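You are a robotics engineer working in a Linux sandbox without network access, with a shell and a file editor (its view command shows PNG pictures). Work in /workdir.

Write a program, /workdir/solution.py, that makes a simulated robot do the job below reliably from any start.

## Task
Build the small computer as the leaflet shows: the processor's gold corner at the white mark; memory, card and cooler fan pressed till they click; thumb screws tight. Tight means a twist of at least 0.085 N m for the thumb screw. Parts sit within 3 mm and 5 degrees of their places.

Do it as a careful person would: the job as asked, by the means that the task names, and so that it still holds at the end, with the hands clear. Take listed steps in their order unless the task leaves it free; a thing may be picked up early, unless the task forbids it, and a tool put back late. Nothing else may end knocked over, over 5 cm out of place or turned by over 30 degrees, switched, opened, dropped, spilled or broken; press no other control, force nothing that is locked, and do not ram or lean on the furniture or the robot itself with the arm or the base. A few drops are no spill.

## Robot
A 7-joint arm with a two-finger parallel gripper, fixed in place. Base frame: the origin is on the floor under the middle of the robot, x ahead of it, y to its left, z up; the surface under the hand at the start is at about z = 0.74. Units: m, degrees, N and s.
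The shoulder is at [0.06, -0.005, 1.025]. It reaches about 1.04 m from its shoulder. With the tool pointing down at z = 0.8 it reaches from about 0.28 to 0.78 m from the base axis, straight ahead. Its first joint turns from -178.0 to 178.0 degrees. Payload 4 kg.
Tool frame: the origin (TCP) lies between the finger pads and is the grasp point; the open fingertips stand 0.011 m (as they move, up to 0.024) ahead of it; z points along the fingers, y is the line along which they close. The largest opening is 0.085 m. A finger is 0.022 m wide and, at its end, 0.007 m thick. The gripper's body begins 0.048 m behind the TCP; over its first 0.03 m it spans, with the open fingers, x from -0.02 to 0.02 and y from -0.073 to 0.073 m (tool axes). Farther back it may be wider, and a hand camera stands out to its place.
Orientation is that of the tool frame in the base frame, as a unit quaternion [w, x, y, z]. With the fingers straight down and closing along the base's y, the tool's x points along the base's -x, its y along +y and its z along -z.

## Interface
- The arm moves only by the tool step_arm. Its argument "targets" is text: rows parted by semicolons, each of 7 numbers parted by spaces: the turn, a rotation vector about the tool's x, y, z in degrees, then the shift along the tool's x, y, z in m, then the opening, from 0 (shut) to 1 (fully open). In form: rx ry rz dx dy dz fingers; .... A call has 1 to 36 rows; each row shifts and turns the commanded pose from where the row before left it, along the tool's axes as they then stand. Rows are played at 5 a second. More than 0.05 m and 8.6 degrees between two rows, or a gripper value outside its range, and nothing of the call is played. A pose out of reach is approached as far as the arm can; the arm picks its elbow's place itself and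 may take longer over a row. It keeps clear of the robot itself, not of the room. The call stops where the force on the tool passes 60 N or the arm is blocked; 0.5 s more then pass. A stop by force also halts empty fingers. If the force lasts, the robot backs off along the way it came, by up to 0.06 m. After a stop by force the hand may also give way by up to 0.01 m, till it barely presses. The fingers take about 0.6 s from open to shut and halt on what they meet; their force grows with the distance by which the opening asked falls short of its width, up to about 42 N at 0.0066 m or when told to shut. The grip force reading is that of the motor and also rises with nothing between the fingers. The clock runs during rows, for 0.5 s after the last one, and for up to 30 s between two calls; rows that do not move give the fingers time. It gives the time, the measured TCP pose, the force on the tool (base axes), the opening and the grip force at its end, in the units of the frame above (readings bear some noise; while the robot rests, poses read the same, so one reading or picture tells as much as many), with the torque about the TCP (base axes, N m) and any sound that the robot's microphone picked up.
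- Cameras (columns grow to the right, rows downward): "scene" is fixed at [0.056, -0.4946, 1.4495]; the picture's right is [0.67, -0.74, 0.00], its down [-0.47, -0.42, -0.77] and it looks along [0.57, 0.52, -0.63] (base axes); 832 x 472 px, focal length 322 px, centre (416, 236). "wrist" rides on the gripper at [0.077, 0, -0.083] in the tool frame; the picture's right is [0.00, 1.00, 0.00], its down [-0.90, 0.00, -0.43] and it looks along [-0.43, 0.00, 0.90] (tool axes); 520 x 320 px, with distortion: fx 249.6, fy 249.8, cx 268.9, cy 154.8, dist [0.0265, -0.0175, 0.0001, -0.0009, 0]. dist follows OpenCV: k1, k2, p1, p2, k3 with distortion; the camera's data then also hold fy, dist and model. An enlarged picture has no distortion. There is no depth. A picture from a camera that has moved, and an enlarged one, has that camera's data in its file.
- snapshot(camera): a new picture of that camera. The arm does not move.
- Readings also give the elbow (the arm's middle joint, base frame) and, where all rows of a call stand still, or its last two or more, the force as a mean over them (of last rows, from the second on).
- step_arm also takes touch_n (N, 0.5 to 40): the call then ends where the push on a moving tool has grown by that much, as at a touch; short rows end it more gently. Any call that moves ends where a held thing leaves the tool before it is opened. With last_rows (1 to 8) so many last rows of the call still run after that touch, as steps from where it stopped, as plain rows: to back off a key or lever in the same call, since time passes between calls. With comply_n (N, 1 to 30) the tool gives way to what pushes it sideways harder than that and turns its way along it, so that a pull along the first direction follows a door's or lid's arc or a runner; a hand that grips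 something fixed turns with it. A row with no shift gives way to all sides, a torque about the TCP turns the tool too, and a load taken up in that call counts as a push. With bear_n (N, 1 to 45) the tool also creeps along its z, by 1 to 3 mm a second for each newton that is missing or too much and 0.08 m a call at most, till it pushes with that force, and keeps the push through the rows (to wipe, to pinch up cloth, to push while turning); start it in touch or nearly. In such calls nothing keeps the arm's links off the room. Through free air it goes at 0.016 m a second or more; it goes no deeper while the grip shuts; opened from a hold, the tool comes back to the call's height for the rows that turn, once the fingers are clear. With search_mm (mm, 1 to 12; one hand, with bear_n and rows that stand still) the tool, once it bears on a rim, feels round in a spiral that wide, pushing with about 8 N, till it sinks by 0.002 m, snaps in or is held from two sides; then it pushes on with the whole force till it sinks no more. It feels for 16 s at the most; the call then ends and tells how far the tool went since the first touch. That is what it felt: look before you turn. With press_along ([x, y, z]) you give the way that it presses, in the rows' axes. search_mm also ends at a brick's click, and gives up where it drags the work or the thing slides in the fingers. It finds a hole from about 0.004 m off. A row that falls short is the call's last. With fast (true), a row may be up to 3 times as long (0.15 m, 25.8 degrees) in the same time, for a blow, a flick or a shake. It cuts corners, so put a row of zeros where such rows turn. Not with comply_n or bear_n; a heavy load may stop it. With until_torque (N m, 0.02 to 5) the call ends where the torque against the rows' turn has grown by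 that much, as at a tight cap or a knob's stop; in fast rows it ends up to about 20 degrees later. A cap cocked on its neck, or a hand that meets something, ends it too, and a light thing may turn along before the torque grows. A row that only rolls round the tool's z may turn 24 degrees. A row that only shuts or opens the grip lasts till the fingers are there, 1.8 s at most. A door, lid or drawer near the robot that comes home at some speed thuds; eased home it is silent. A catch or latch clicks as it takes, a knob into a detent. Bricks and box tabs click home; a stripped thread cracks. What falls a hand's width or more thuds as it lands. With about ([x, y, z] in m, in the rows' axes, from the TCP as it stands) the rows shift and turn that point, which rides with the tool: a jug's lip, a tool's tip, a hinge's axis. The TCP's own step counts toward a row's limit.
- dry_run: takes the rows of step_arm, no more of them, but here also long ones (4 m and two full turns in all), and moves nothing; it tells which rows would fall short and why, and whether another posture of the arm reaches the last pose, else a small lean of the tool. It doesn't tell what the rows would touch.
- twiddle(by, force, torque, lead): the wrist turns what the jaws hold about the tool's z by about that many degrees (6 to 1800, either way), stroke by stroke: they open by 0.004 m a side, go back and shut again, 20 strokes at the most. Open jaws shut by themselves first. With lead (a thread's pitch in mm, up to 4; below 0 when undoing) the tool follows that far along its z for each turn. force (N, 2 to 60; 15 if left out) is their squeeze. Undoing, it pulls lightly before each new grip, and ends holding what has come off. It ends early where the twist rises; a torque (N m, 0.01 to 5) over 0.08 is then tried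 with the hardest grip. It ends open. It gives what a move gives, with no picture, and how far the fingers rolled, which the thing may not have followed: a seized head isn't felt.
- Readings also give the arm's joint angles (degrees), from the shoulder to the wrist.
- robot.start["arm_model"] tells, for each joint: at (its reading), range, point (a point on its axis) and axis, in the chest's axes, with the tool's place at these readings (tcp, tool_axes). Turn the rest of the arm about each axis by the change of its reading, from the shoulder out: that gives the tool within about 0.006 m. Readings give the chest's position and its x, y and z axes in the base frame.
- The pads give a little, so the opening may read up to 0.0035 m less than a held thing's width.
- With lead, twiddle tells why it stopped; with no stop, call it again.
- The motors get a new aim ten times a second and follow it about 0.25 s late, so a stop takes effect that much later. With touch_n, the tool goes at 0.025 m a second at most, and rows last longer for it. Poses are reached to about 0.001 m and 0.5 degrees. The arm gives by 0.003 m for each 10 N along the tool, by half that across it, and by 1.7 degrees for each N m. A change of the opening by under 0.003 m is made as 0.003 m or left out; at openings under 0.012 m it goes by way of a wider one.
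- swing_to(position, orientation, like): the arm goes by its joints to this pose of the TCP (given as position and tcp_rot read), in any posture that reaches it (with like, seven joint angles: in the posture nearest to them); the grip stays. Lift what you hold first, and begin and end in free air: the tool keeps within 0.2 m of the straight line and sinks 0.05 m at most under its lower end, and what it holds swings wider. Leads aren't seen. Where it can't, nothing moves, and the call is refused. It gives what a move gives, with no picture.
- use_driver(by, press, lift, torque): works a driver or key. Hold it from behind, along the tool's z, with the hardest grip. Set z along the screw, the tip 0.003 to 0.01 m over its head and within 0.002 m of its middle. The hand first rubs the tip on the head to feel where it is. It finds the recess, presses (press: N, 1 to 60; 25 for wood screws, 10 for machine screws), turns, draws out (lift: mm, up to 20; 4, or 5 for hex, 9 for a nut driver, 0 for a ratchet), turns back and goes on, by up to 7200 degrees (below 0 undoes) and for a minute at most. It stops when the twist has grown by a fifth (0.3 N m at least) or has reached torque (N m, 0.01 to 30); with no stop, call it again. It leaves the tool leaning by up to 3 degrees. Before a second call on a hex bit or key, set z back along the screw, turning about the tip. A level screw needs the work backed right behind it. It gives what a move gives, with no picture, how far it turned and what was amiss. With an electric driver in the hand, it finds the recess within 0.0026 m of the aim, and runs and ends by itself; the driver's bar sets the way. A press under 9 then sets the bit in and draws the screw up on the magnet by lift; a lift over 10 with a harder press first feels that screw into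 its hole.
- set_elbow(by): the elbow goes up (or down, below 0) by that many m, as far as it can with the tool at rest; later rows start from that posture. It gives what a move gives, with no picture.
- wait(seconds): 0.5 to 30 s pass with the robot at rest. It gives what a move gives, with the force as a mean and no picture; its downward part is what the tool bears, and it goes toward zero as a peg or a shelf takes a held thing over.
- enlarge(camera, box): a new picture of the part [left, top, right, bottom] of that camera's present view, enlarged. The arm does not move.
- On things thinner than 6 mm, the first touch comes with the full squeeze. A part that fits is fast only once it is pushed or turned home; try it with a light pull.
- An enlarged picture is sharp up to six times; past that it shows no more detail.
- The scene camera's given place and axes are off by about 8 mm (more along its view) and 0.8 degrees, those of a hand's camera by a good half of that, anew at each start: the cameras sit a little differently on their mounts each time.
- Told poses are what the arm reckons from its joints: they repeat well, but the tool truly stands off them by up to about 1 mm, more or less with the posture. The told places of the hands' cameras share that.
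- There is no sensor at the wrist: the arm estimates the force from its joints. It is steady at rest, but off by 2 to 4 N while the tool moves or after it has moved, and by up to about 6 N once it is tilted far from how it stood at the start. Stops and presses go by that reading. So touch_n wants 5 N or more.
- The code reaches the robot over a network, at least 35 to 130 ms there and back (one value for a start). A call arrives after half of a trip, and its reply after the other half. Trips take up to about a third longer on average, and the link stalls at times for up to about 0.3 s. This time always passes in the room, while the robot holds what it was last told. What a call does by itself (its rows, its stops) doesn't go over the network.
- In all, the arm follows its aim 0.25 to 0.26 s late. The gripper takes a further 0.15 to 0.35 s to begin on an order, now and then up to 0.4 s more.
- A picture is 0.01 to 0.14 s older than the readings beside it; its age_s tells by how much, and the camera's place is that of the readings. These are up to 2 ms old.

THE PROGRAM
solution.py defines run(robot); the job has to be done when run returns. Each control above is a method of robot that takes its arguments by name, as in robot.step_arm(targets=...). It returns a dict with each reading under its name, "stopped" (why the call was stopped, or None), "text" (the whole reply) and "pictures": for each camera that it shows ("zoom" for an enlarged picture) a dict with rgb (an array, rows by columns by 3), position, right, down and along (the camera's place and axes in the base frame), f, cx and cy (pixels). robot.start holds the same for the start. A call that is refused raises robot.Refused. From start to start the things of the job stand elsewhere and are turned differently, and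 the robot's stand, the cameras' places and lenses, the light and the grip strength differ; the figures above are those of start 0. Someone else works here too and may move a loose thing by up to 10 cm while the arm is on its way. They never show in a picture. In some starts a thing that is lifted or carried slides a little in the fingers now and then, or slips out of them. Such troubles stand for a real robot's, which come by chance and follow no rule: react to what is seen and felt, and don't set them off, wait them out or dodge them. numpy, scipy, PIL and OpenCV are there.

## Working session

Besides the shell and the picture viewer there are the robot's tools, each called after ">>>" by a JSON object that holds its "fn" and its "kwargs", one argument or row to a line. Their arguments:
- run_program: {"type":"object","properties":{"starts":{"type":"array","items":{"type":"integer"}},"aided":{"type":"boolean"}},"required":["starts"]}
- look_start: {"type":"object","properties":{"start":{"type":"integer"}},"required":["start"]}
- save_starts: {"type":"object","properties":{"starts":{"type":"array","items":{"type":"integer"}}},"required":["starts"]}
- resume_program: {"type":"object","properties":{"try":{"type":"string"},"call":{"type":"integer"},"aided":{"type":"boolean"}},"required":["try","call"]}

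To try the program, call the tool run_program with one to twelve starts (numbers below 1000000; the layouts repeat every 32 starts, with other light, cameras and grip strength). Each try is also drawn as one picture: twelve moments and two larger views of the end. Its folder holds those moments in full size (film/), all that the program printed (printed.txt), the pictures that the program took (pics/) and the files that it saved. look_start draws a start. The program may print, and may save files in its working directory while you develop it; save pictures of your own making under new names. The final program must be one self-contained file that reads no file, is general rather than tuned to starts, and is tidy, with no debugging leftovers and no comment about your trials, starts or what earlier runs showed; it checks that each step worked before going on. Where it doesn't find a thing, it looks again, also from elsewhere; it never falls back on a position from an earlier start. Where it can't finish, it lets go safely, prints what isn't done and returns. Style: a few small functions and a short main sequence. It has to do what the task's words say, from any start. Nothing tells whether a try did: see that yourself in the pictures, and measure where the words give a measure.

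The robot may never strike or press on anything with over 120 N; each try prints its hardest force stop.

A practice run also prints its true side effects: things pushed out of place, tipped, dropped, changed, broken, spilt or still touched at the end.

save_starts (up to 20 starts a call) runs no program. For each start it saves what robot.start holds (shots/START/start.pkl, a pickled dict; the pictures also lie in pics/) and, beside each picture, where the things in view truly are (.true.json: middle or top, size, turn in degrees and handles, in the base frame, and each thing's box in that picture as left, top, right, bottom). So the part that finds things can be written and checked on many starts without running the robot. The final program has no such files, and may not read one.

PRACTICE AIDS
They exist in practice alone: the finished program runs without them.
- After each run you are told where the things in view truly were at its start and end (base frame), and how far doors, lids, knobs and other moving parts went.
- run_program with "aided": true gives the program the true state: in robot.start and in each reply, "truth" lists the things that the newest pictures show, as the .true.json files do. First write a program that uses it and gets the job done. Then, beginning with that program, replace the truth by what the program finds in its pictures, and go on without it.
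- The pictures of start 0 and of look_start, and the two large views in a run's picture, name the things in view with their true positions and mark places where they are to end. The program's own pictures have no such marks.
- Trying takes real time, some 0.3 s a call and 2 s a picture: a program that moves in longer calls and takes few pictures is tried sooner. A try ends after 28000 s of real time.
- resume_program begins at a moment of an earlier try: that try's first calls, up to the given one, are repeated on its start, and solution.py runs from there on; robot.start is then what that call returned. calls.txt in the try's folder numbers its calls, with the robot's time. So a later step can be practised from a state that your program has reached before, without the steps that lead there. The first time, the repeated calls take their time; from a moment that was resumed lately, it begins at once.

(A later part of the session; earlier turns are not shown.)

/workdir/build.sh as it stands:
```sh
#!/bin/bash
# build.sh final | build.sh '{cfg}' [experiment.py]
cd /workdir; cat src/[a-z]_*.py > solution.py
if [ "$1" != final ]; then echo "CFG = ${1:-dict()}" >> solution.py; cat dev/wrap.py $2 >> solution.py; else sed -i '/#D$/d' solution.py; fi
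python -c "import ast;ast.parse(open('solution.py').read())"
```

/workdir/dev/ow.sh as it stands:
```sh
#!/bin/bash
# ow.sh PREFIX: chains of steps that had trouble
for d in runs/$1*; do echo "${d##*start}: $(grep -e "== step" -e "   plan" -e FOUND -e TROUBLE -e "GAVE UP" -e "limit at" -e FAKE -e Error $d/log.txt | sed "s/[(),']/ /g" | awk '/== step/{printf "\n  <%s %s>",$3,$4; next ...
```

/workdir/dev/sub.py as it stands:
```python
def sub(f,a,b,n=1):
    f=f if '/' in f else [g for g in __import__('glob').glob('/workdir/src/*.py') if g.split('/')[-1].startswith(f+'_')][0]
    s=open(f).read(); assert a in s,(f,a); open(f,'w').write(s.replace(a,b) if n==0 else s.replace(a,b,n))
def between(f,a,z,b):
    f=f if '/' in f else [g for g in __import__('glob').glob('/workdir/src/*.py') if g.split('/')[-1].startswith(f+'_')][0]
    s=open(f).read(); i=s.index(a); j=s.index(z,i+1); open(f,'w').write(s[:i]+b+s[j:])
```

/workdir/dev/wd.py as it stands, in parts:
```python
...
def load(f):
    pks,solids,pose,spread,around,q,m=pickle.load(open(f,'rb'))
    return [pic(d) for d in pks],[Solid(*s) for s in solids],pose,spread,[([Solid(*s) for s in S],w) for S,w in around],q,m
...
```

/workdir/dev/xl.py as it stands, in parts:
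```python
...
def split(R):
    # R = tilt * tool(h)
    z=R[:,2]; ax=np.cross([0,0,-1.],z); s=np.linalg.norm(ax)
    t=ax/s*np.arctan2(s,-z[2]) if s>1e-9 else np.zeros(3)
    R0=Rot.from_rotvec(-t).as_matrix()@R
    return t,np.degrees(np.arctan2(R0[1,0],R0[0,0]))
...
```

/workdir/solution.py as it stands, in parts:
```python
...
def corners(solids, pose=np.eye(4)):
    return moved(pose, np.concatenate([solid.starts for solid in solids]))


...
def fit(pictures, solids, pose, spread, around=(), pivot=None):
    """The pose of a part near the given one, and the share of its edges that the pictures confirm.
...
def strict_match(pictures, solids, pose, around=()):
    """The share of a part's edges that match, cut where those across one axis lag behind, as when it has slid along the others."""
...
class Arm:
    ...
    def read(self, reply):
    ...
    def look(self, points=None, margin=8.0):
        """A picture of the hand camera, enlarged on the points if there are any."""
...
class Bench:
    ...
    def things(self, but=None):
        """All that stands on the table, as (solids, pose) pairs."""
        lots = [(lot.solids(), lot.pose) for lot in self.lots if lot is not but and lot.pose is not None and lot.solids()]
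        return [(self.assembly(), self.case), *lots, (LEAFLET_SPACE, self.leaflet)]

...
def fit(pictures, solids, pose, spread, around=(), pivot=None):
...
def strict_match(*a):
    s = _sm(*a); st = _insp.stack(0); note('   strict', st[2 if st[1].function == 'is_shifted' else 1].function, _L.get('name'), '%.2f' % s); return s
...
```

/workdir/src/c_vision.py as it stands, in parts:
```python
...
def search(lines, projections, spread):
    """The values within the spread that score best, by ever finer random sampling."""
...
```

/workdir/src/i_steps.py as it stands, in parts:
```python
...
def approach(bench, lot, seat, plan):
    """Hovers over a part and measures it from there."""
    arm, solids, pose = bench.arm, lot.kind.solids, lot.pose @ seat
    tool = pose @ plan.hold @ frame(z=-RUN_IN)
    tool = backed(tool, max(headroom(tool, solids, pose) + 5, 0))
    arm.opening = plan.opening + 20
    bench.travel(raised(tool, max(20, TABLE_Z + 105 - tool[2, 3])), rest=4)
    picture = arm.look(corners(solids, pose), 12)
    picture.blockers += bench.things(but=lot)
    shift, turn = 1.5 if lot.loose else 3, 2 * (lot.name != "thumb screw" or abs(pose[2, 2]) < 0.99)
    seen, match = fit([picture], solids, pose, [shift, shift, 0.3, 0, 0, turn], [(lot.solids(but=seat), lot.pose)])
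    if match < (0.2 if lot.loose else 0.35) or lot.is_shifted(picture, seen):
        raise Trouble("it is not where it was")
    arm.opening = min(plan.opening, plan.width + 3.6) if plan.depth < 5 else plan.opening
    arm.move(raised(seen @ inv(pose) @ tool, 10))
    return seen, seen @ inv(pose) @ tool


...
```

```bash
cd /workdir; dev/ow.sh 059 | sed 's/it is not where it was/MOVED/g' | cut -c1-260 | head -20; for d in runs/059*; do grep -h "strict" $d/log.txt | awk '{printf "%s/%s:%s ", substr($2,1,4), substr($3,1,4), $NF}'; echo; done | cut -c1-500
```

```text
1: 
  <9 power> fake0/-46 G fake2/-46 [MOVED c68] G
  <10 cage> fake0/40 G fake2/40 [MOVED c146] G
144: 
  <9 power> fake0/-46 G fake2/-46 [MOVED c72] G
  <10 cage> fake0/40 G fake2/40 [MOVED c149] G
223: 
  <9 power> fake0/-46 G fake2/-46 [MOVED c68] G
  <10 cage> fake0/40 G fake2/40 [MOVED c141] G
  <12 case> T f1: G
8: 
  <9 power> fake0/-46 G fake2/-46 [MOVED c70] G
  <10 cage> fake0/40 T fake2/40 [MOVED c147] T f1: G
insp/powe:0.72 appr/powe:0.87 is_o/powe:0.28 insp/powe:0.70 appr/powe:0.88 is_o/powe:0.90 chec/powe:0.84 insp/cage:0.31 insp/cage:0.76 appr/cage:0.89 is_o/cage:0.18 insp/cage:0.38 insp/cage:0.77 appr/cage:0.90 is_o/cage:0.88 chec/cage:0.89 insp/case:0.70 appr/case:0.95 is_o/case:0.85 chec/case:0.92 
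insp/powe:0.85 appr/powe:0.76 is_o/powe:0.30 insp/powe:0.85 appr/powe:0.78 is_o/powe:0.84 chec/powe:0.79 insp/cage:0.41 insp/cage:0.86 appr/cage:0.91 is_o/cage:0.11 insp/cage:0.33 insp/cage:0.85 appr/cage:0.91 is_o/cage:0.88 chec/cage:0.90 insp/case:0.73 appr/case:0.80 is_o/case:0.71 chec/case:0.74 
insp/powe:0.87 appr/powe:0.85 is_o/powe:0.31 insp/powe:0.87 appr/powe:0.86 is_o/powe:0.87 chec/powe:0.79 insp/cage:0.41 insp/cage:0.89 appr/cage:0.90 is_o/cage:0.14 insp/cage:0.41 insp/cage:0.85 appr/cage:0.90 is_o/cage:0.85 chec/cage:0.91 insp/case:0.80 appr/case:0.71 is_o/case:0.66 chec/case:0.94 
insp/powe:0.79 appr/powe:0.78 is_o/powe:0.27 insp/powe:0.80 appr/powe:0.77 is_o/powe:0.87 chec/powe:0.79 insp/cage:0.43 insp/cage:0.86 appr/cage:0.91 is_o/cage:0.25 insp/cage:0.21 insp/cage:0.86 appr/cage:0.91 is_o/cage:0.89 chec/cage:0.92 insp/case:0.78 appr/case:0.86 is_o/case:0.81 chec/case:0.92 
```

```bash
cd /workdir; python3 - <<'E'
exec(open('/workdir/dev/sub.py').read())
between('i','''    picture = bench.arm.look(corners(lot.kind.solids, pose), 20)''','''

def stands_in_hole''','''    solids = lot.kind.solids
    picture = bench.arm.look(corners(solids, pose), 20)
    picture.blockers += bench.things(but=lot)
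    seen, _ = fit([picture], solids, pose, [3, 3, 0.5, 0.5, 0.5, 2])
    return strict_match([picture], solids, seen) < 0.45
''')
E
grep -n -A9 "def is_off_centre" src/i_steps.py | cut -c1-130; ./build.sh 'dict()'
```

```text
64:def is_off_centre(bench, lot, pose):
65-    """Whether the part between the fingers has been moved since it was measured in this pose."""
66-    solids = lot.kind.solids
67-    picture = bench.arm.look(corners(solids, pose), 20)
68-    picture.blockers += bench.things(but=lot)
69-    seen, _ = fit([picture], solids, pose, [3, 3, 0.5, 0.5, 0.5, 2])
70-    return strict_match([picture], solids, seen) < 0.45
71-
72-
73-def stands_in_hole(bench, step):
```

>>> {"fn": "run_program", "kwargs": {
  "starts": [224,226,228,230,231,233,234,236,237,239,240,242],
  "aided": true
}}

```text
start 224: the program ran to its end; ended at 1432 s after 519 calls; force stops 0; side effects: none; picture: runs/060_start224/film.png
truly, at the start (base frame, m): small mainboard middle [0.582, 0.369, 0.768], turned -102.0 degrees; new processor middle [0.318, 0.219, 0.756], turned -98.0 degrees; small heatsink middle [0.412, 0.343, 0.757], turned 149.0 degrees; slim power unit middle [0.51, -0.156, 0.761], turned -93.0 degrees; twin drive cage middle [0.721, -0.215, 0.763], turned 124.0 degrees; small hard drive middle [0.644, -0.339, 0.78], turned -111.0 degrees; small hard drive middle [0.632, -0.371, 0.78], turned -111.0 degrees; white case fan middle [0.409, -0.421, 0.77], turned -38.0 degrees; thumb screw middle [0.32, 0.069, 0.763], turned -62.0 degrees; thumb screw middle [0.34, 0.032, 0.763], turned -62.0 degrees; thumb screw middle [0.359, -0.005, 0.763], turned -62.0 degrees; cooler fan middle [0.416, 0.493, 0.747], turned -117.0 degrees; blue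 memory module middle [0.364, -0.177, 0.76], turned -105.0 degrees; blue memory module middle [0.395, -0.185, 0.76], turned -105.0 degrees; network card middle [0.353, -0.086, 0.769], turned -90.0 degrees; memory stand middle [0.38, -0.181, 0.746], turned -105.0 degrees
truly, at the end (base frame, m): small mainboard middle [0.529, 0.126, 0.77], turned -90.0 degrees; small heatsink middle [0.547, 0.112, 0.782], turned -90.0 degrees; slim power unit middle [0.542, -0.063, 0.769], turned -90.0 degrees; twin drive cage middle [0.541, 0.005, 0.779], turned -90.0 degrees; small hard drive middle [0.558, 0.017, 0.794], turned -90.0 degrees; small hard drive middle [0.558, -0.007, 0.794], turned -90.0 degrees; white case fan middle [0.44, 0.005, 0.778], turned -90.0 degrees; thumb screw middle [0.452, 0.203, 0.765], turned -83.0 degrees; thumb screw middle [0.573, 0.049, 0.765], turned -68.0 degrees; thumb screw middle [0.479, 0.005, 0.765], turned -76.0 degrees; cooler fan middle [0.547, 0.112, 0.801], turned -179.0 degrees; blue memory module middle [0.49, 0.12, 0.776], turned -90.0 degrees; blue memory module middle [0.468, 0.12, 0.775], turned -90.0 degrees; network card middle [0.567, 0.188, 0.784], turned -90.0 degrees; small computer case middle [0.519, 0.057, 0.775], turned -90.0 degrees; card stand middle [0.359, -0.079, 0.746], turned 0.0 degrees

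start 226: the program ran to its end; ended at 1505 s after 556 calls; force stops 0; side effects: none; picture: runs/060_start226/film.png
truly, at the start (base frame, m): small mainboard middle [0.312, 0.593, 0.768], turned -45.0 degrees; new processor middle [0.205, 0.314, 0.756], turned -52.0 degrees; small heatsink middle [0.249, 0.429, 0.757], turned -139.0 degrees; slim power unit middle [0.823, 0.25, 0.761], turned -125.0 degrees; twin drive cage middle [0.701, -0.066, 0.763], turned 36.0 degrees; small hard drive middle [0.727, 0.201, 0.78], turned -76.0 degrees; small hard drive middle [0.735, 0.168, 0.78], turned -76.0 degrees; white case fan middle [0.727, 0.061, 0.77], turned -122.0 degrees; thumb screw middle [0.326, 0.277, 0.763], turned -42.0 degrees; thumb screw middle [0.357, 0.249, 0.763], turned -42.0 degrees; thumb screw middle [0.388, 0.221, 0.763], turned -42.0 degrees; cooler fan middle [0.143, 0.527, 0.747], turned 69.0 degrees; blue memory module middle [0.565, 0.09, 0.76], turned -52.0 degrees; blue memory module middle [0.59, 0.11, 0.76], turned -52.0 degrees; network card middle [0.455, 0.08, 0.769], turned -53.0 degrees; card stand middle [0.456, 0.09, 0.746], turned 37.0 degrees
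truly, at the end (base frame, m): small mainboard middle [0.427, 0.392, 0.77], turned -45.0 degrees; small heatsink middle [0.45, 0.395, 0.782], turned -45.0 degrees; slim power unit middle [0.569, 0.266, 0.769], turned -45.0 degrees; twin drive cage middle [0.521, 0.315, 0.779], turned -45.0 degrees; small hard drive middle [0.542, 0.317, 0.794], turned -45.0 degrees; small hard drive middle [0.524, 0.335, 0.794], turned -45.0 degrees; white case fan middle [0.45, 0.243, 0.778], turned -45.0 degrees; thumb screw middle [0.318, 0.391, 0.765], turned -62.0 degrees; thumb screw middle [0.512, 0.368, 0.765], turned -59.0 degrees; thumb screw middle [0.477, 0.271, 0.765], turned -60.0 degrees; cooler fan middle [0.45, 0.395, 0.801], turned 46.0 degrees; blue memory module middle [0.404, 0.36, 0.775], turned -45.0 degrees; blue memory module middle [0.388, 0.345, 0.775], turned -45.0 degrees; network card middle [0.41, 0.462, 0.784], turned -45.0 degrees; small computer case middle [0.468, 0.336, 0.775], turned -45.0 degrees; screw stand middle [0.357, 0.249, 0.748], turned -42.0 degrees

start 228: the program ran to its end; ended at 1421 s after 509 calls; force stops 0; side effects: none; picture: runs/060_start228/film.png
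truly, at the start (base frame, m): small mainboard middle [0.331, 0.62, 0.768], turned -27.0 degrees; new processor middle [0.298, 0.346, 0.756], turned -68.0 degrees; small heatsink middle [0.219, 0.46, 0.757], turned 14.0 degrees; slim power unit middle [0.713, 0.279, 0.761], turned -45.0 degrees; twin drive cage middle [0.78, 0.214, 0.763], turned -64.0 degrees; small hard drive middle [0.818, 0.109, 0.78], turned -77.0 degrees; small hard drive middle [0.826, 0.076, 0.78], turned -77.0 degrees; white case fan middle [0.724, 0.011, 0.77], turned 121.0 degrees; thumb screw middle [0.378, 0.293, 0.763], turned -48.0 degrees; thumb screw middle [0.406, 0.262, 0.763], turned -48.0 degrees; thumb screw middle [0.435, 0.231, 0.763], turned -48.0 degrees; cooler fan middle [0.155, 0.556, 0.747], turned -159.0 degrees; blue memory module middle [0.592, 0.045, 0.76], turned -24.0 degrees; blue memory module middle [0.604, 0.074, 0.76], turned -24.0 degrees; network card middle [0.475, 0.127, 0.769], turned -70.0 degrees; card stand middle [0.479, 0.136, 0.746], turned 20.0 degrees
truly, at the end (base frame, m): small mainboard middle [0.462, 0.427, 0.77], turned -45.0 degrees; small heatsink middle [0.485, 0.431, 0.782], turned 135.0 degrees; slim power unit middle [0.605, 0.303, 0.769], turned -45.0 degrees; twin drive cage middle [0.556, 0.351, 0.779], turned -45.0 degrees; small hard drive middle [0.56, 0.372, 0.794], turned -45.0 degrees; small hard drive middle [0.577, 0.354, 0.794], turned -45.0 degrees; white case fan middle [0.485, 0.279, 0.778], turned -45.0 degrees; thumb screw middle [0.353, 0.427, 0.765], turned -71.0 degrees; thumb screw middle [0.548, 0.404, 0.765], turned -58.0 degrees; thumb screw middle [0.513, 0.307, 0.765], turned -56.0 degrees; cooler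 fan middle [0.485, 0.431, 0.801], turned 135.0 degrees; blue memory module middle [0.439, 0.396, 0.775], turned -45.0 degrees; blue memory module middle [0.424, 0.38, 0.775], turned -45.0 degrees; network card middle [0.445, 0.498, 0.784], turned -46.0 degrees; small computer case middle [0.504, 0.372, 0.775], turned -45.0 degrees; screw stand middle [0.406, 0.262, 0.748], turned -48.0 degrees

start 230: the program ran to its end; ended at 2057 s after 795 calls; force stops 0; side effects: none; picture: runs/060_start230/film.png
truly, at the start (base frame, m): small mainboard middle [0.339, 0.532, 0.768], turned -53.0 degrees; new processor middle [0.288, 0.295, 0.756], turned -31.0 degrees; small heatsink middle [0.209, 0.414, 0.757], turned -51.0 degrees; slim power unit middle [0.67, 0.157, 0.761], turned -41.0 degrees; twin drive cage middle [0.84, 0.2, 0.763], turned 59.0 degrees; small hard drive middle [0.721, 0.052, 0.78], turned -51.0 degrees; small hard drive middle [0.742, 0.025, 0.78], turned -51.0 degrees; white case fan middle [0.679, -0.099, 0.77], turned -174.0 degrees; thumb screw middle [0.338, 0.222, 0.763], turned -32.0 degrees; thumb screw middle [0.373, 0.2, 0.763], turned -32.0 degrees; thumb screw middle [0.409, 0.177, 0.763], turned -32.0 degrees; cooler fan middle [0.142, 0.528, 0.747], turned 37.0 degrees; blue memory module middle [0.572, -0.019, 0.76], turned -76.0 degrees; blue memory module middle [0.603, -0.011, 0.76], turned -76.0 degrees; network card middle [0.457, 0.107, 0.769], turned -51.0 degrees; processor rest middle [0.288, 0.295, 0.747], turned -31.0 degrees
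truly, at the end (base frame, m): small mainboard middle [0.463, 0.356, 0.77], turned -45.0 degrees; small heatsink middle [0.486, 0.359, 0.782], turned 135.0 degrees; slim power unit middle [0.605, 0.231, 0.769], turned -45.0 degrees; twin drive cage middle [0.556, 0.28, 0.779], turned -45.0 degrees; small hard drive middle [0.559, 0.301, 0.794], turned -45.0 degrees; small hard drive middle [0.578, 0.283, 0.794], turned -45.0 degrees; white case fan middle [0.485, 0.208, 0.778], turned -45.0 degrees; thumb screw middle [0.353, 0.356, 0.765], turned -39.0 degrees; thumb screw middle [0.548, 0.333, 0.765], turned -29.0 degrees; thumb screw middle [0.513, 0.236, 0.765], turned -67.0 degrees; cooler fan middle [0.486, 0.359, 0.801], turned 45.0 degrees; blue memory module middle [0.44, 0.325, 0.775], turned -45.0 degrees; blue memory module middle [0.424, 0.309, 0.775], turned -45.0 degrees; network card middle [0.446, 0.427, 0.784], turned -45.0 degrees; small computer case middle [0.504, 0.301, 0.775], turned -45.0 degrees; card stand middle [0.457, 0.116, 0.746], turned 39.0 degrees

start 231: the program ran to its end; ended at 1533 s after 575 calls; force stops 0; side effects: none; picture: runs/060_start231/film.png
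truly, at the start (base frame, m): small mainboard middle [0.289, 0.627, 0.768], turned -41.0 degrees; new processor middle [0.267, 0.325, 0.756], turned -59.0 degrees; small heatsink middle [0.262, 0.451, 0.757], turned 126.0 degrees; slim power unit middle [0.73, -0.054, 0.761], turned 173.0 degrees; twin drive cage middle [0.684, 0.193, 0.763], turned 115.0 degrees; small hard drive middle [0.821, 0.258, 0.78], turned -53.0 degrees; small hard drive middle [0.842, 0.231, 0.78], turned -53.0 degrees; white case fan middle [0.555, 0.016, 0.77], turned -29.0 degrees; thumb screw middle [0.353, 0.279, 0.763], turned -61.0 degrees; thumb screw middle [0.374, 0.243, 0.763], turned -61.0 degrees; thumb screw middle [0.394, 0.206, 0.763], turned -61.0 degrees; cooler fan middle [0.091, 0.518, 0.747], turned 79.0 degrees; blue memory module middle [0.59, 0.062, 0.76], turned -44.0 degrees; blue memory module middle [0.612, 0.085, 0.76], turned -44.0 degrees; network card middle [0.426, 0.15, 0.769], turned -43.0 degrees; card stand middle [0.425, 0.159, 0.746], turned 47.0 degrees
truly, at the end (base frame, m): small mainboard middle [0.462, 0.427, 0.77], turned -45.0 degrees; small heatsink middle [0.486, 0.43, 0.782], turned 135.0 degrees; slim power unit middle [0.605, 0.303, 0.769], turned -45.0 degrees; twin drive cage middle [0.556, 0.351, 0.779], turned -45.0 degrees; small hard drive middle [0.559, 0.37, 0.794], turned -45.0 degrees; small hard drive middle [0.577, 0.353, 0.794], turned -45.0 degrees; white case fan middle [0.485, 0.278, 0.778], turned -45.0 degrees; thumb screw middle [0.513, 0.306, 0.765], turned -64.0 degrees; thumb screw middle [0.548, 0.403, 0.765], turned -60.0 degrees; thumb screw middle [0.353, 0.427, 0.765], turned -67.0 degrees; cooler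 fan middle [0.486, 0.43, 0.801], turned 45.0 degrees; blue memory module middle [0.439, 0.396, 0.775], turned -45.0 degrees; blue memory module middle [0.424, 0.38, 0.775], turned -45.0 degrees; network card middle [0.446, 0.498, 0.784], turned -45.0 degrees; small computer case middle [0.504, 0.372, 0.775], turned -45.0 degrees; leaflet middle [0.677, 0.566, 0.873], turned -39.0 degrees

start 233: the program ran to its end; ended at 1497 s after 559 calls; force stops 0; side effects: none; picture: runs/060_start233/film.png
truly, at the start (base frame, m): small mainboard middle [0.214, 0.666, 0.768], turned -43.0 degrees; new processor middle [0.209, 0.368, 0.756], turned -47.0 degrees; small heatsink middle [0.146, 0.527, 0.757], turned 49.0 degrees; slim power unit middle [0.693, 0.019, 0.761], turned -78.0 degrees; twin drive cage middle [0.67, 0.343, 0.763], turned -17.0 degrees; small hard drive middle [0.716, 0.215, 0.78], turned -43.0 degrees; small hard drive middle [0.741, 0.191, 0.78], turned -43.0 degrees; white case fan middle [0.798, 0.148, 0.77], turned -92.0 degrees; thumb screw middle [0.301, 0.365, 0.763], turned -57.0 degrees; thumb screw middle [0.323, 0.33, 0.763], turned -57.0 degrees; thumb screw middle [0.346, 0.295, 0.763], turned -57.0 degrees; cooler fan middle [0.046, 0.701, 0.747], turned -31.0 degrees; blue memory module middle [0.571, 0.198, 0.76], turned -8.0 degrees; blue memory module middle [0.576, 0.23, 0.76], turned -8.0 degrees; network card middle [0.409, 0.222, 0.769], turned -32.0 degrees; processor rest middle [0.209, 0.368, 0.747], turned -47.0 degrees
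truly, at the end (base frame, m): small mainboard middle [0.391, 0.498, 0.77], turned -45.0 degrees; small heatsink middle [0.414, 0.501, 0.782], turned 135.0 degrees; slim power unit middle [0.534, 0.373, 0.769], turned -45.0 degrees; twin drive cage middle [0.486, 0.421, 0.779], turned -45.0 degrees; small hard drive middle [0.488, 0.443, 0.794], turned -45.0 degrees; small hard drive middle [0.507, 0.424, 0.794], turned -45.0 degrees; white case fan middle [0.414, 0.349, 0.778], turned -45.0 degrees; thumb screw middle [0.442, 0.377, 0.765], turned -87.0 degrees; thumb screw middle [0.477, 0.474, 0.765], turned -94.0 degrees; thumb screw middle [0.283, 0.498, 0.765], turned -68.0 degrees; cooler fan middle [0.414, 0.501, 0.801], turned -45.0 degrees; blue memory module middle [0.368, 0.467, 0.775], turned -45.0 degrees; blue memory module middle [0.353, 0.452, 0.775], turned -45.0 degrees; network card middle [0.374, 0.569, 0.784], turned -45.0 degrees; small computer case middle [0.433, 0.443, 0.775], turned -45.0 degrees; screw stand middle [0.324, 0.33, 0.748], turned -57.0 degrees

start 234: the program ran to its end; ended at 1548 s after 577 calls; force stops 0; side effects: none; picture: runs/060_start234/film.png
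truly, at the start (base frame, m): small mainboard middle [0.28, 0.742, 0.768], turned -36.0 degrees; new processor middle [0.189, 0.495, 0.756], turned -20.0 degrees; small heatsink middle [0.137, 0.612, 0.757], turned 137.0 degrees; slim power unit middle [0.607, 0.382, 0.761], turned -41.0 degrees; twin drive cage middle [0.765, 0.371, 0.763], turned 119.0 degrees; small hard drive middle [0.675, 0.251, 0.78], turned -33.0 degrees; small hard drive middle [0.704, 0.233, 0.78], turned -33.0 degrees; white case fan middle [0.753, 0.161, 0.77], turned -152.0 degrees; thumb screw middle [0.274, 0.455, 0.763], turned -44.0 degrees; thumb screw middle [0.304, 0.426, 0.763], turned -44.0 degrees; thumb screw middle [0.334, 0.397, 0.763], turned -44.0 degrees; cooler fan middle [0.045, 0.695, 0.747], turned 152.0 degrees; blue memory module middle [0.461, 0.213, 0.76], turned -76.0 degrees; blue memory module middle [0.492, 0.221, 0.76], turned -76.0 degrees; network card middle [0.38, 0.329, 0.769], turned -63.0 degrees; memory stand middle [0.476, 0.217, 0.746], turned -76.0 degrees
truly, at the end (base frame, m): small mainboard middle [0.391, 0.569, 0.77], turned -45.0 degrees; small heatsink middle [0.414, 0.572, 0.782], turned 135.0 degrees; slim power unit middle [0.534, 0.444, 0.769], turned -45.0 degrees; twin drive cage middle [0.485, 0.492, 0.779], turned -45.0 degrees; small hard drive middle [0.489, 0.513, 0.794], turned -45.0 degrees; small hard drive middle [0.506, 0.495, 0.794], turned -45.0 degrees; white case fan middle [0.413, 0.42, 0.778], turned -45.0 degrees; thumb screw middle [0.442, 0.448, 0.765], turned -88.0 degrees; thumb screw middle [0.477, 0.545, 0.765], turned -61.0 degrees; thumb screw middle [0.282, 0.568, 0.765], turned -39.0 degrees; cooler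 fan middle [0.414, 0.572, 0.801], turned 135.0 degrees; blue memory module middle [0.369, 0.538, 0.775], turned -45.0 degrees; blue memory module middle [0.353, 0.522, 0.775], turned -45.0 degrees; network card middle [0.374, 0.64, 0.784], turned -45.0 degrees; small computer case middle [0.433, 0.513, 0.775], turned -45.0 degrees; card stand middle [0.382, 0.338, 0.746], turned 27.0 degrees

start 236: the program ran to its end; ended at 1468 s after 539 calls; force stops 0; side effects: none; picture: runs/060_start236/film.png
truly, at the start (base frame, m): small mainboard middle [0.289, 0.697, 0.768], turned -47.0 degrees; new processor middle [0.227, 0.378, 0.756], turned -29.0 degrees; small heatsink middle [0.185, 0.51, 0.757], turned -164.0 degrees; slim power unit middle [0.631, 0.336, 0.761], turned -41.0 degrees; twin drive cage middle [0.633, 0.19, 0.763], turned -26.0 degrees; small hard drive middle [0.703, 0.147, 0.78], turned -52.0 degrees; small hard drive middle [0.724, 0.12, 0.78], turned -52.0 degrees; white case fan middle [0.82, 0.263, 0.77], turned 167.0 degrees; cooler fan middle [0.06, 0.564, 0.747], turned 78.0 degrees; blue memory module middle [0.481, 0.114, 0.76], turned -32.0 degrees; blue memory module middle [0.498, 0.141, 0.76], turned -32.0 degrees; network card middle [0.391, 0.212, 0.769], turned -61.0 degrees; memory stand middle [0.49, 0.128, 0.746], turned -32.0 degrees; drive stand middle [0.714, 0.134, 0.751], turned 38.0 degrees; card stand middle [0.393, 0.221, 0.746], turned 29.0 degrees
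truly, at the end (base frame, m): small mainboard middle [0.391, 0.498, 0.77], turned -45.0 degrees; small heatsink middle [0.414, 0.501, 0.782], turned -45.0 degrees; slim power unit middle [0.533, 0.373, 0.769], turned -45.0 degrees; twin drive cage middle [0.485, 0.422, 0.779], turned -45.0 degrees; small hard drive middle [0.489, 0.442, 0.794], turned -45.0 degrees; small hard drive middle [0.506, 0.424, 0.794], turned -45.0 degrees; white case fan middle [0.414, 0.349, 0.778], turned -44.0 degrees; thumb screw middle [0.283, 0.498, 0.765], turned -39.0 degrees; thumb screw middle [0.477, 0.474, 0.765], turned -60.0 degrees; thumb screw middle [0.442, 0.377, 0.765], turned -54.0 degrees; cooler fan middle [0.414, 0.501, 0.801], turned 45.0 degrees; blue memory module middle [0.369, 0.467, 0.775], turned -45.0 degrees; blue memory module middle [0.353, 0.451, 0.775], turned -45.0 degrees; network card middle [0.374, 0.568, 0.784], turned -45.0 degrees; small computer case middle [0.433, 0.443, 0.775], turned -45.0 degrees; screw stand middle [0.331, 0.302, 0.748], turned -36.0 degrees

start 237: the program ran to its end; ended at 1823 s after 679 calls; force stops 0; side effects: none; picture: runs/060_start237/film.png
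truly, at the start (base frame, m): small mainboard middle [0.566, 0.285, 0.768], turned -114.0 degrees; new processor middle [0.372, 0.139, 0.756], turned -100.0 degrees; small heatsink middle [0.3, 0.216, 0.757], turned -178.0 degrees; slim power unit middle [0.51, -0.263, 0.761], turned 87.0 degrees; twin drive cage middle [0.453, -0.435, 0.763], turned 125.0 degrees; small hard drive middle [0.636, -0.341, 0.78], turned -66.0 degrees; small hard drive middle [0.65, -0.372, 0.78], turned -66.0 degrees; white case fan middle [0.792, -0.393, 0.77], turned -72.0 degrees; cooler fan middle [0.384, 0.353, 0.747], turned -75.0 degrees; blue memory module middle [0.365, -0.29, 0.76], turned -102.0 degrees; blue memory module middle [0.396, -0.297, 0.76], turned -102.0 degrees; network card middle [0.34, -0.145, 0.769], turned -85.0 degrees; small computer case middle [0.519, -0.043, 0.775], turned -90.0 degrees; card stand middle [0.345, -0.138, 0.746], turned 5.0 degrees; memory stand middle [0.381, -0.294, 0.746], turned -102.0 degrees; drive stand middle [0.643, -0.356, 0.751], turned 24.0 degrees
truly, at the end (base frame, m): small mainboard middle [0.529, 0.025, 0.77], turned -90.0 degrees; small heatsink middle [0.547, 0.01, 0.782], turned -90.0 degrees; slim power unit middle [0.541, -0.164, 0.769], turned -90.0 degrees; twin drive cage middle [0.541, -0.095, 0.779], turned -90.0 degrees; small hard drive middle [0.557, -0.083, 0.794], turned -90.0 degrees; small hard drive middle [0.558, -0.108, 0.794], turned -90.0 degrees; white case fan middle [0.439, -0.096, 0.778], turned -91.0 degrees; thumb screw middle [0.479, -0.096, 0.765], turned -136.0 degrees; thumb screw middle [0.573, -0.052, 0.765], turned -100.0 degrees; thumb screw middle [0.451, 0.102, 0.765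], turned -116.0 degrees; cooler fan middle [0.547, 0.01, 0.801], turned -90.0 degrees; blue memory module middle [0.491, 0.019, 0.775], turned -90.0 degrees; blue memory module middle [0.469, 0.019, 0.775], turned -90.0 degrees; network card middle [0.567, 0.086, 0.784], turned -90.0 degrees; small computer case middle [0.519, -0.043, 0.775], turned -90.0 degrees; card stand middle [0.345, -0.137, 0.746], turned 6.0 degrees

start 239: the program ran to its end; ended at 1518 s after 545 calls; force stops 0; side effects: none; picture: runs/060_start239/film.png
truly, at the start (base frame, m): small mainboard middle [0.177, 0.602, 0.768], turned -33.0 degrees; new processor middle [0.177, 0.384, 0.756], turned -19.0 degrees; small heatsink middle [0.033, 0.502, 0.757], turned 60.0 degrees; slim power unit middle [0.549, 0.271, 0.761], turned 132.0 degrees; twin drive cage middle [0.61, 0.207, 0.763], turned 150.0 degrees; small hard drive middle [0.685, 0.156, 0.78], turned -25.0 degrees; small hard drive middle [0.715, 0.142, 0.78], turned -25.0 degrees; white case fan middle [0.618, 0.066, 0.77], turned -108.0 degrees; thumb screw middle [0.205, 0.294, 0.763], turned -44.0 degrees; thumb screw middle [0.235, 0.265, 0.763], turned -44.0 degrees; thumb screw middle [0.265, 0.236, 0.763], turned -44.0 degrees; cooler fan middle [-0.016, 0.635, 0.747], turned -70.0 degrees; blue memory module middle [0.498, 0.104, 0.76], turned -52.0 degrees; blue memory module middle [0.523, 0.123, 0.76], turned -52.0 degrees; network card middle [0.344, 0.197, 0.769], turned -14.0 degrees; processor rest middle [0.177, 0.384, 0.747], turned -19.0 degrees
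truly, at the end (base frame, m): small mainboard middle [0.356, 0.462, 0.77], turned -45.0 degrees; small heatsink middle [0.379, 0.465, 0.782], turned 135.0 degrees; slim power unit middle [0.499, 0.338, 0.769], turned -45.0 degrees; twin drive cage middle [0.45, 0.386, 0.779], turned -45.0 degrees; small hard drive middle [0.454, 0.406, 0.794], turned -45.0 degrees; small hard drive middle [0.47, 0.389, 0.794], turned -45.0 degrees; white case fan middle [0.378, 0.314, 0.778], turned -45.0 degrees; thumb screw middle [0.407, 0.342, 0.765], turned -87.0 degrees; thumb screw middle [0.442, 0.439, 0.765], turned -67.0 degrees; thumb screw middle [0.247, 0.462, 0.765], turned -32.0 degrees; cooler fan middle [0.379, 0.465, 0.801], turned -135.0 degrees; blue memory module middle [0.333, 0.431, 0.775], turned -45.0 degrees; blue memory module middle [0.317, 0.416, 0.775], turned -46.0 degrees; network card middle [0.34, 0.533, 0.784], turned -45.0 degrees; small computer case middle [0.398, 0.407, 0.775], turned -45.0 degrees; card stand middle [0.338, 0.205, 0.746], turned 76.0 degrees

start 240: the program ran to its end; ended at 1628 s after 585 calls; force stops 0; side effects: none; picture: runs/060_start240/film.png
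truly, at the start (base frame, m): small mainboard middle [0.252, 0.663, 0.768], turned -40.0 degrees; new processor middle [0.233, 0.362, 0.756], turned -50.0 degrees; small heatsink middle [0.188, 0.493, 0.757], turned 157.0 degrees; slim power unit middle [0.701, 0.283, 0.761], turned -41.0 degrees; twin drive cage middle [0.651, 0.049, 0.763], turned 131.0 degrees; small hard drive middle [0.829, 0.25, 0.78], turned -56.0 degrees; small hard drive middle [0.848, 0.222, 0.78], turned -56.0 degrees; white case fan middle [0.824, 0.086, 0.77], turned -113.0 degrees; thumb screw middle [0.304, 0.327, 0.763], turned -63.0 degrees; thumb screw middle [0.323, 0.29, 0.763], turned -63.0 degrees; thumb screw middle [0.343, 0.252, 0.763], turned -63.0 degrees; cooler fan middle [0.055, 0.578, 0.747], turned 21.0 degrees; blue memory module middle [0.584, 0.151, 0.76], turned -23.0 degrees; blue memory module middle [0.597, 0.18, 0.76], turned -23.0 degrees; network card middle [0.429, 0.182, 0.769], turned -65.0 degrees; card stand middle [0.431, 0.191, 0.746], turned 25.0 degrees
truly, at the end (base frame, m): small mainboard middle [0.427, 0.462, 0.77], turned -45.0 degrees; small heatsink middle [0.45, 0.465, 0.782], turned 135.0 degrees; slim power unit middle [0.57, 0.338, 0.769], turned -45.0 degrees; twin drive cage middle [0.521, 0.386, 0.779], turned -45.0 degrees; small hard drive middle [0.524, 0.406, 0.794], turned -45.0 degrees; small hard drive middle [0.542, 0.389, 0.794], turned -45.0 degrees; white case fan middle [0.449, 0.314, 0.778], turned -45.0 degrees; thumb screw middle [0.477, 0.342, 0.765], turned -86.0 degrees; thumb screw middle [0.512, 0.439, 0.765], turned -92.0 degrees; thumb screw middle [0.318, 0.462, 0.765], turned -33.0 degrees; cooler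 fan middle [0.45, 0.465, 0.801], turned -45.0 degrees; blue memory module middle [0.404, 0.431, 0.775], turned -45.0 degrees; blue memory module middle [0.389, 0.416, 0.775], turned -45.0 degrees; network card middle [0.41, 0.533, 0.784], turned -46.0 degrees; small computer case middle [0.468, 0.407, 0.775], turned -45.0 degrees; leaflet middle [0.685, 0.608, 0.873], turned -48.0 degrees

start 242: the program ran to its end; ended at 1505 s after 583 calls; force stops 0; side effects: none; picture: runs/060_start242/film.png
truly, at the start (base frame, m): small mainboard middle [0.215, 0.641, 0.768], turned -18.0 degrees; new processor middle [0.197, 0.319, 0.756], turned -38.0 degrees; small heatsink middle [0.091, 0.486, 0.757], turned 123.0 degrees; slim power unit middle [0.58, 0.29, 0.761], turned -42.0 degrees; twin drive cage middle [0.675, -0.02, 0.763], turned 47.0 degrees; small hard drive middle [0.729, 0.162, 0.78], turned -24.0 degrees; small hard drive middle [0.76, 0.148, 0.78], turned -24.0 degrees; white case fan middle [0.407, 0.088, 0.77], turned -151.0 degrees; thumb screw middle [0.294, 0.305, 0.763], turned -64.0 degrees; thumb screw middle [0.313, 0.267, 0.763], turned -64.0 degrees; thumb screw middle [0.331, 0.23, 0.763], turned -64.0 degrees; cooler fan middle [-0.017, 0.583, 0.747], turned 67.0 degrees; blue memory module middle [0.498, 0.128, 0.76], turned -33.0 degrees; blue memory module middle [0.516, 0.155, 0.76], turned -33.0 degrees; network card middle [0.369, 0.166, 0.769], turned -36.0 degrees; processor rest middle [0.197, 0.319, 0.747], turned -38.0 degrees
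truly, at the end (base frame, m): small mainboard middle [0.356, 0.462, 0.77], turned -45.0 degrees; small heatsink middle [0.379, 0.465, 0.782], turned 135.0 degrees; slim power unit middle [0.499, 0.337, 0.769], turned -45.0 degrees; twin drive cage middle [0.45, 0.386, 0.779], turned -45.0 degrees; small hard drive middle [0.454, 0.407, 0.794], turned -45.0 degrees; small hard drive middle [0.47, 0.388, 0.794], turned -45.0 degrees; white case fan middle [0.379, 0.314, 0.778], turned -45.0 degrees; thumb screw middle [0.407, 0.341, 0.765], turned -99.0 degrees; thumb screw middle [0.442, 0.439, 0.765], turned -87.0 degrees; thumb screw middle [0.247, 0.462, 0.765], turned -40.0 degrees; cooler fan middle [0.379, 0.465, 0.801], turned 45.0 degrees; blue memory module middle [0.334, 0.43, 0.775], turned -45.0 degrees; blue memory module middle [0.318, 0.415, 0.775], turned -45.0 degrees; network card middle [0.339, 0.532, 0.784], turned -45.0 degrees; small computer case middle [0.398, 0.407, 0.775], turned -45.0 degrees; screw stand middle [0.312, 0.268, 0.748], turned -64.0 degrees
```

```bash
cd /workdir; export OMP_NUM_THREADS=1; ./build.sh final; python3 dev/ck.py 060 | sed "s/snaps \['5', '6', '7', '8'\] tight \['1', '2', '11'\]/4snaps 3tight/" | cut -c1-200 | head -14; dev/ow.sh 060 | sed 's/it is not where it was/MOVED/g' | grep -v '^[0-9]*: *$' | cut -c1-260 | head -24; grep -h "  strict" runs/060*/log.txt | awk '{k=substr($2,1,5)"/"$3; v[k]=v[k]" "$NF} END{for(k in v)print k,v[k]}' | python3 -c "
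import sys
for l in sorted(sys.stdin): k,*v=l.split(); print(k,*sorted(v)[:3],end=' | ')"
```

```text
060_start224 OK worst 1.8 4snaps 3tight sounds set() slips 0
060_start226 OK worst 1.6 4snaps 3tight sounds set() slips 0
060_start228 OK worst 1.8 4snaps 3tight sounds set() slips 0
060_start230 OK worst 1.8 4snaps 3tight sounds {'thud '} slips 4
060_start231 OK worst 1.4 4snaps 3tight sounds set() slips 0
060_start233 OK worst 1.8 4snaps 3tight sounds set() slips 0
060_start234 OK worst 2.1 4snaps 3tight sounds set() slips 0
060_start236 OK worst 1.4 4snaps 3tight sounds set() slips 0
060_start237 OK worst 1.1 4snaps 3tight sounds set() slips 4
060_start239 OK worst 1.9 4snaps 3tight sounds set() slips 0
060_start240 OK worst 1.7 4snaps 3tight sounds set() slips 2
060_start242 OK worst 1.8 4snaps 3tight sounds set() slips 0
  <10 cage> G [the fingers did not close on it c382] G
  <4 heatsink> G [the fingers did not close on it c179] G
  <7 memory> G [SLIP c305] f1: G
  <8 memory> G [SLIP c370] f2: S f3: S [SLIP c463] f4: S f5: G
  <10 cage> T f6: G [SLIP c632] f7: G
  <4 heatsink> G [the fingers did not close on it c191] G
  <10 cage> T f1: G
  <5 cooler> G [the fingers did not close on it c208] G
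  <10 cage> T f1: G
  <3 processor> G [SLIP c159] f1: G
  <6 card> G [SLIP c289] f2: G
  <9 power> G [SLIP c422] f3: G
  <12 case> T f4: G [SLIP c577] f5: G
  <9 power> T f1: G
  <0 mainboard> G [SLIP c54] f1: G
  <4 heatsink> G [SLIP c223] f2: G
  <11 thumb> f1: G
appro/cage 0.83 0.84 0.85 | appro/case 0.62 0.67 0.69 | appro/cooler 0.80 0.82 0.83 | appro/heatsink 0.75 0.79 0.81 | appro/power 0.73 0.74 0.76 | check/cage 0.54 0.68 0.74 | check/case 0.62 0.63 0.64 | check/drive 0.37 0.37 0.39 | check/heatsink 0.82 0.83 0.83 | check/mainboard 0.67 0.67 0.68 | check/power 0.60 0.66 0.70 | check/processor 0.80 0.82 0.82 | inspe/cage 0.68 0.72 0.77 | inspe/case 0.69 0.70 0.70 | inspe/cooler 0.66 0.76 0.80 | inspe/heatsink 0.82 0.84 0.84 | inspe/power 0.77 0.77 0.79 | is_of/cage 0.77 0.78 0.81 | is_of/case 0.61 0.65 0.72 | is_of/cooler 0.81 0.82 0.83 | is_of/heatsink 0.70 0.75 0.75 | is_of/power 0.75 0.82 0.82 | 
```

```bash
cd /workdir; grep -h -B1 "strict check drive" runs/060*/log.txt | grep -v "^--" | sed 's/^result \[[^]]*\] \([0-9.]*\).*/\1/; s/.*drive //' | paste - - | sort -k2 | head -8 | tr '\n' ';'; echo; sed -n '/== step 11/,/   plan/p' runs/060_start242/log.txt | grep -v "^  c[0-9]" | sed 's/  */ /g' | cut -c1-110 | head -50
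```

```text
0.34	0.37;0.37	0.37;0.39	0.39;0.45	0.45;0.46	0.46;0.47	0.47;0.49	0.48;0.49	0.48;
== step 11 thumb screw after call 391 cpu 96
 fit#158 inspect d [0.09 1.58 0. 0. 0. 2.02] m 0.35 cpu 0.1
 colour_errors [1.]
 fit#159 confirm d [-0.08 0.16 -0. -0. -0. -0.05] m 0.7 cpu 0.1
 fit#160 confirm d [ 0.22 0.23 0. 0. -0. -0.52] m 0.63 cpu 0.1
 fit#161 confirm d [-0.72 0.34 0. -0. 0. -1.34] m 0.72 cpu 0.1
 fit#162 inspect d [0.37 2.08 0. 0. 0. 2.43] m 0.37 cpu 0.1
 colour_errors [1.]
 fit#163 confirm d [ 0.17 0.05 -0. 0. -0. 0.13] m 0.7 cpu 0.1
 fit#164 confirm d [ 0.01 -0.21 -0. 0. 0. 0.64] m 0.91 cpu 0.0
 fit#165 confirm d [-0.35 0.54 0. 0. 0. -0.92] m 0.85 cpu 0.1
 fit#166 inspect d [0.1 2.26 0. 0. 0. 2.02] m 0.36 cpu 0.1
 colour_errors [1.]
 fit#167 confirm d [-0.39 -0.14 -0. -0. 0. -0.09] m 0.67 cpu 0.1
 fit#168 confirm d [ 0.18 0.23 0. 0. -0. -0.11] m 0.61 cpu 0.0
 fit#169 confirm d [-0.16 0.79 0. 0. -0. -0.98] m 0.83 cpu 0.0
 fit#170 inspect d [-0.54 1.63 0. 0. 0. 2. ] m 0.33 cpu 0.1
 colour_errors [1.]
 SEARCH 1 after call 444
 fit#171 find_lost d [-0.01 -0.15 -0.09 0. 0. -0.12] m 0.67 cpu 0.3
 fit#172 find_lost d [-0.03 0.3 -0.17 -0. 0. -0.18] m 0.9 cpu 0.3
 fit#173 find_lost d [ 0.17 0.77 0.23 0. -0. -0.06] m 0.82 cpu 0.3
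 likely 2 1.34
 share 0.68
 FOUND 1 thumb screw [ 0. -146. 16.] up [-0. -0. 1.] m 0.78 ('true off', array([ 0.6, 0.2, -0.9]), 'tilt', 0, 
 plan case hold [-0. 0. 45.96] [ 0. -0. -1.] lean 0 0 [14. 9. 0. 26.] cost 7 cpu 0.4
```

```bash
cd /workdir; python3 - <<'E'
import cv2,numpy as np,re,glob
ims=[cv2.imread('runs/060_start242/fits/158.jpg')]
for f in sorted(glob.glob('runs/060*/log.txt')):
    L=open(f).read().split('\n')
    for i,l in enumerate(L):
        if 'strict check drive' in l and float(l.split()[-1])<0.38:
            k=int(re.search(r'fit#(\d+)',L[i-3])[1]); print(f,k,L[i-1]); ims.append(cv2.imread(f.replace('log.txt','fits/%03d.jpg'%k))[:,:520])
cv2.imwrite('tmp/v.jpg',np.hstack(ims))
E
```

```text
runs/060_start224/log.txt 183 result [-1.35 -0.7  -0.   -0.    0.   -0.06] 0.34 askew [-3.2   5.37 14.43  2.81  2.02  0.1 ] 0.52
runs/060_start236/log.txt 179 result [-1.28  0.78 -0.   -0.   -0.   -0.1 ] 0.37 askew [ 1.56  6.41 15.19 -1.38 -1.88  0.03] 0.79
```

View /workdir/tmp/v.jpg

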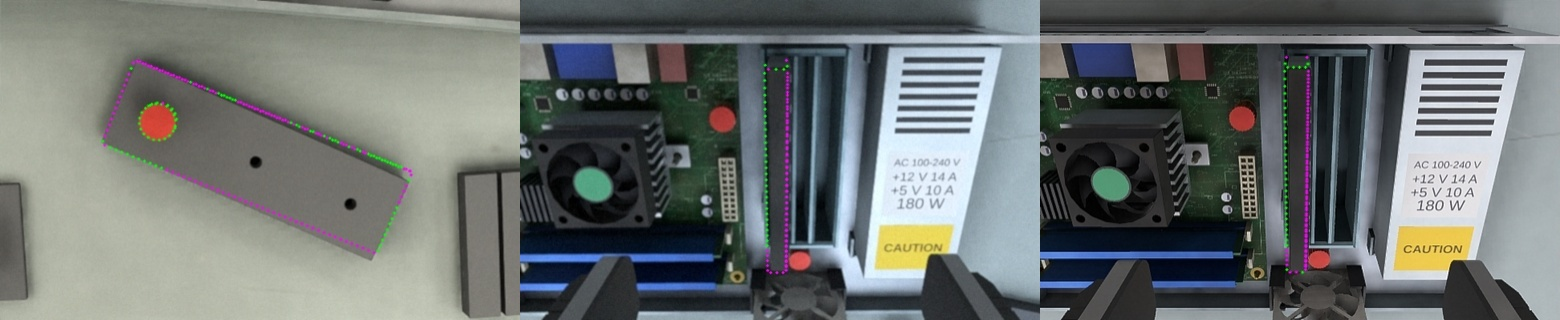

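```bash
cd /workdir; sed -n '/== step 13/,/== step 14/p' runs/060_start236/log.txt | grep -e "^  c" -e fit -e ^depth -e ^held -e ^result | tail -19 | sed -e 's/ M \[.*//' -e 's/  */ /g' | cut -c1-130; python3 - <<'E'
import pickle
T=pickle.load(open('/workdir/runs/060_start236/truth.pkl','rb')); last=None
for n in sorted(T):
    if n>495:
        r=[(t['centre'],t['tilt']) for t in T[n] if t['name']=='small hard drive' and t['centre'][1]>0.3]
        if r and r!=last: print(n,r); last=r
E
```

```text
 fit#174 measure_held d [-0.03 -0.68 1.49 -0.14 0. -0.05] m 0.86 cpu 0.3
held [-0.32 0.02 -0. -0. -0. -0.05] 0.83
 fit#175 insert d [-0.14 0.08 -0.24 0. -0. -0.1 ] m 0.71 cpu 0.8
 fit#176 measure_host d [-0.08 0.86 -0. -0. 0. 0.13] m 0.86 cpu 0.1
 c498 1394s go<move<align 4 [487.9 442.3 887. ] F [0.3, 0.6, -1.1]
 c499 1395s go<move<align 3 [487.9 442.3 887. ] F [0.3, 0.6, -1.1]
 c500 1396s go<move<align 3 [489. 443.3 886.7] F [-0.4, -0.1, -1.0]
 c501 1398s go<move<align 3 [488.4 442.5 887.1] F [-0.1, 0.2, -0.7]
 c502 1405s shift<lower<insert 36 {'touch_n': 7} [488.2 442.5 843.4] F [1.2, 0.2, 0.2]
 c503 1407s shift<lower<insert 7 {'touch_n': 7} [488.8 443.3 840.9] F [1.3, 0.5, 5.5]
depth [ 0.01 0.65 0.06 -0.04 -0.04 0.09]
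 c504 1410s grip<release<build_in 3 [488.7 443.2 840.9] F [1.1, 0.4, 1.2]
 c505 1412s go<release<build_in 8 [488.4 442.4 863. ] F [1.8, 1.5, 0.9]
 c506 1414s go<check<build_in 6 [488.1 442.9 907.6] F [1.3, 0.6, -0.1]
 fit#177 check d [ 0.17 -0.2 -0.21 0. 0. 0.03] m 0.76 cpu 0.8
 fit#178 measure_host d [-0.03 0.08 -0. 0. 0. 0.03] m 0.87 cpu 0.1
 fit#179 check d [-1.28 0.78 -0. -0. -0. -0.1 ] m 0.37 cpu 0.4
 fit#180 check d [ 1.56 6.41 12.19 -1.38 -1.88 0.03] m 0.79 cpu 0.4
result [-1.28 0.78 -0. -0. -0. -0.1 ] 0.37 askew [ 1.56 6.41 15.19 -1.38 -1.88 0.03] 0.79
496 [([0.487, 0.441, 0.857], 0)]
498 [([0.488, 0.442, 0.84], 0)]
500 [([0.489, 0.443, 0.84], 0)]
501 [([0.488, 0.442, 0.84], 0)]
502 [([0.488, 0.442, 0.797], 0)]
503 [([0.489, 0.443, 0.794], 0)]
520 [([0.489, 0.443, 0.794], 0), ([0.505, 0.425, 0.857], 0)]
525 [([0.489, 0.443, 0.794], 0), ([0.505, 0.425, 0.841], 0)]
527 [([0.489, 0.443, 0.794], 0), ([0.505, 0.425, 0.84], 0)]
529 [([0.489, 0.443, 0.794], 0), ([0.504, 0.426, 0.84], 0)]
530 [([0.489, 0.443, 0.794], 0), ([0.505, 0.425, 0.797], 1)]
531 [([0.489, 0.443, 0.794], 0), ([0.506, 0.425, 0.794], 1)]
532 [([0.489, 0.443, 0.794], 0), ([0.506, 0.424, 0.794], 0)]
533 [([0.489, 0.442, 0.794], 0), ([0.506, 0.424, 0.794], 0)]
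```

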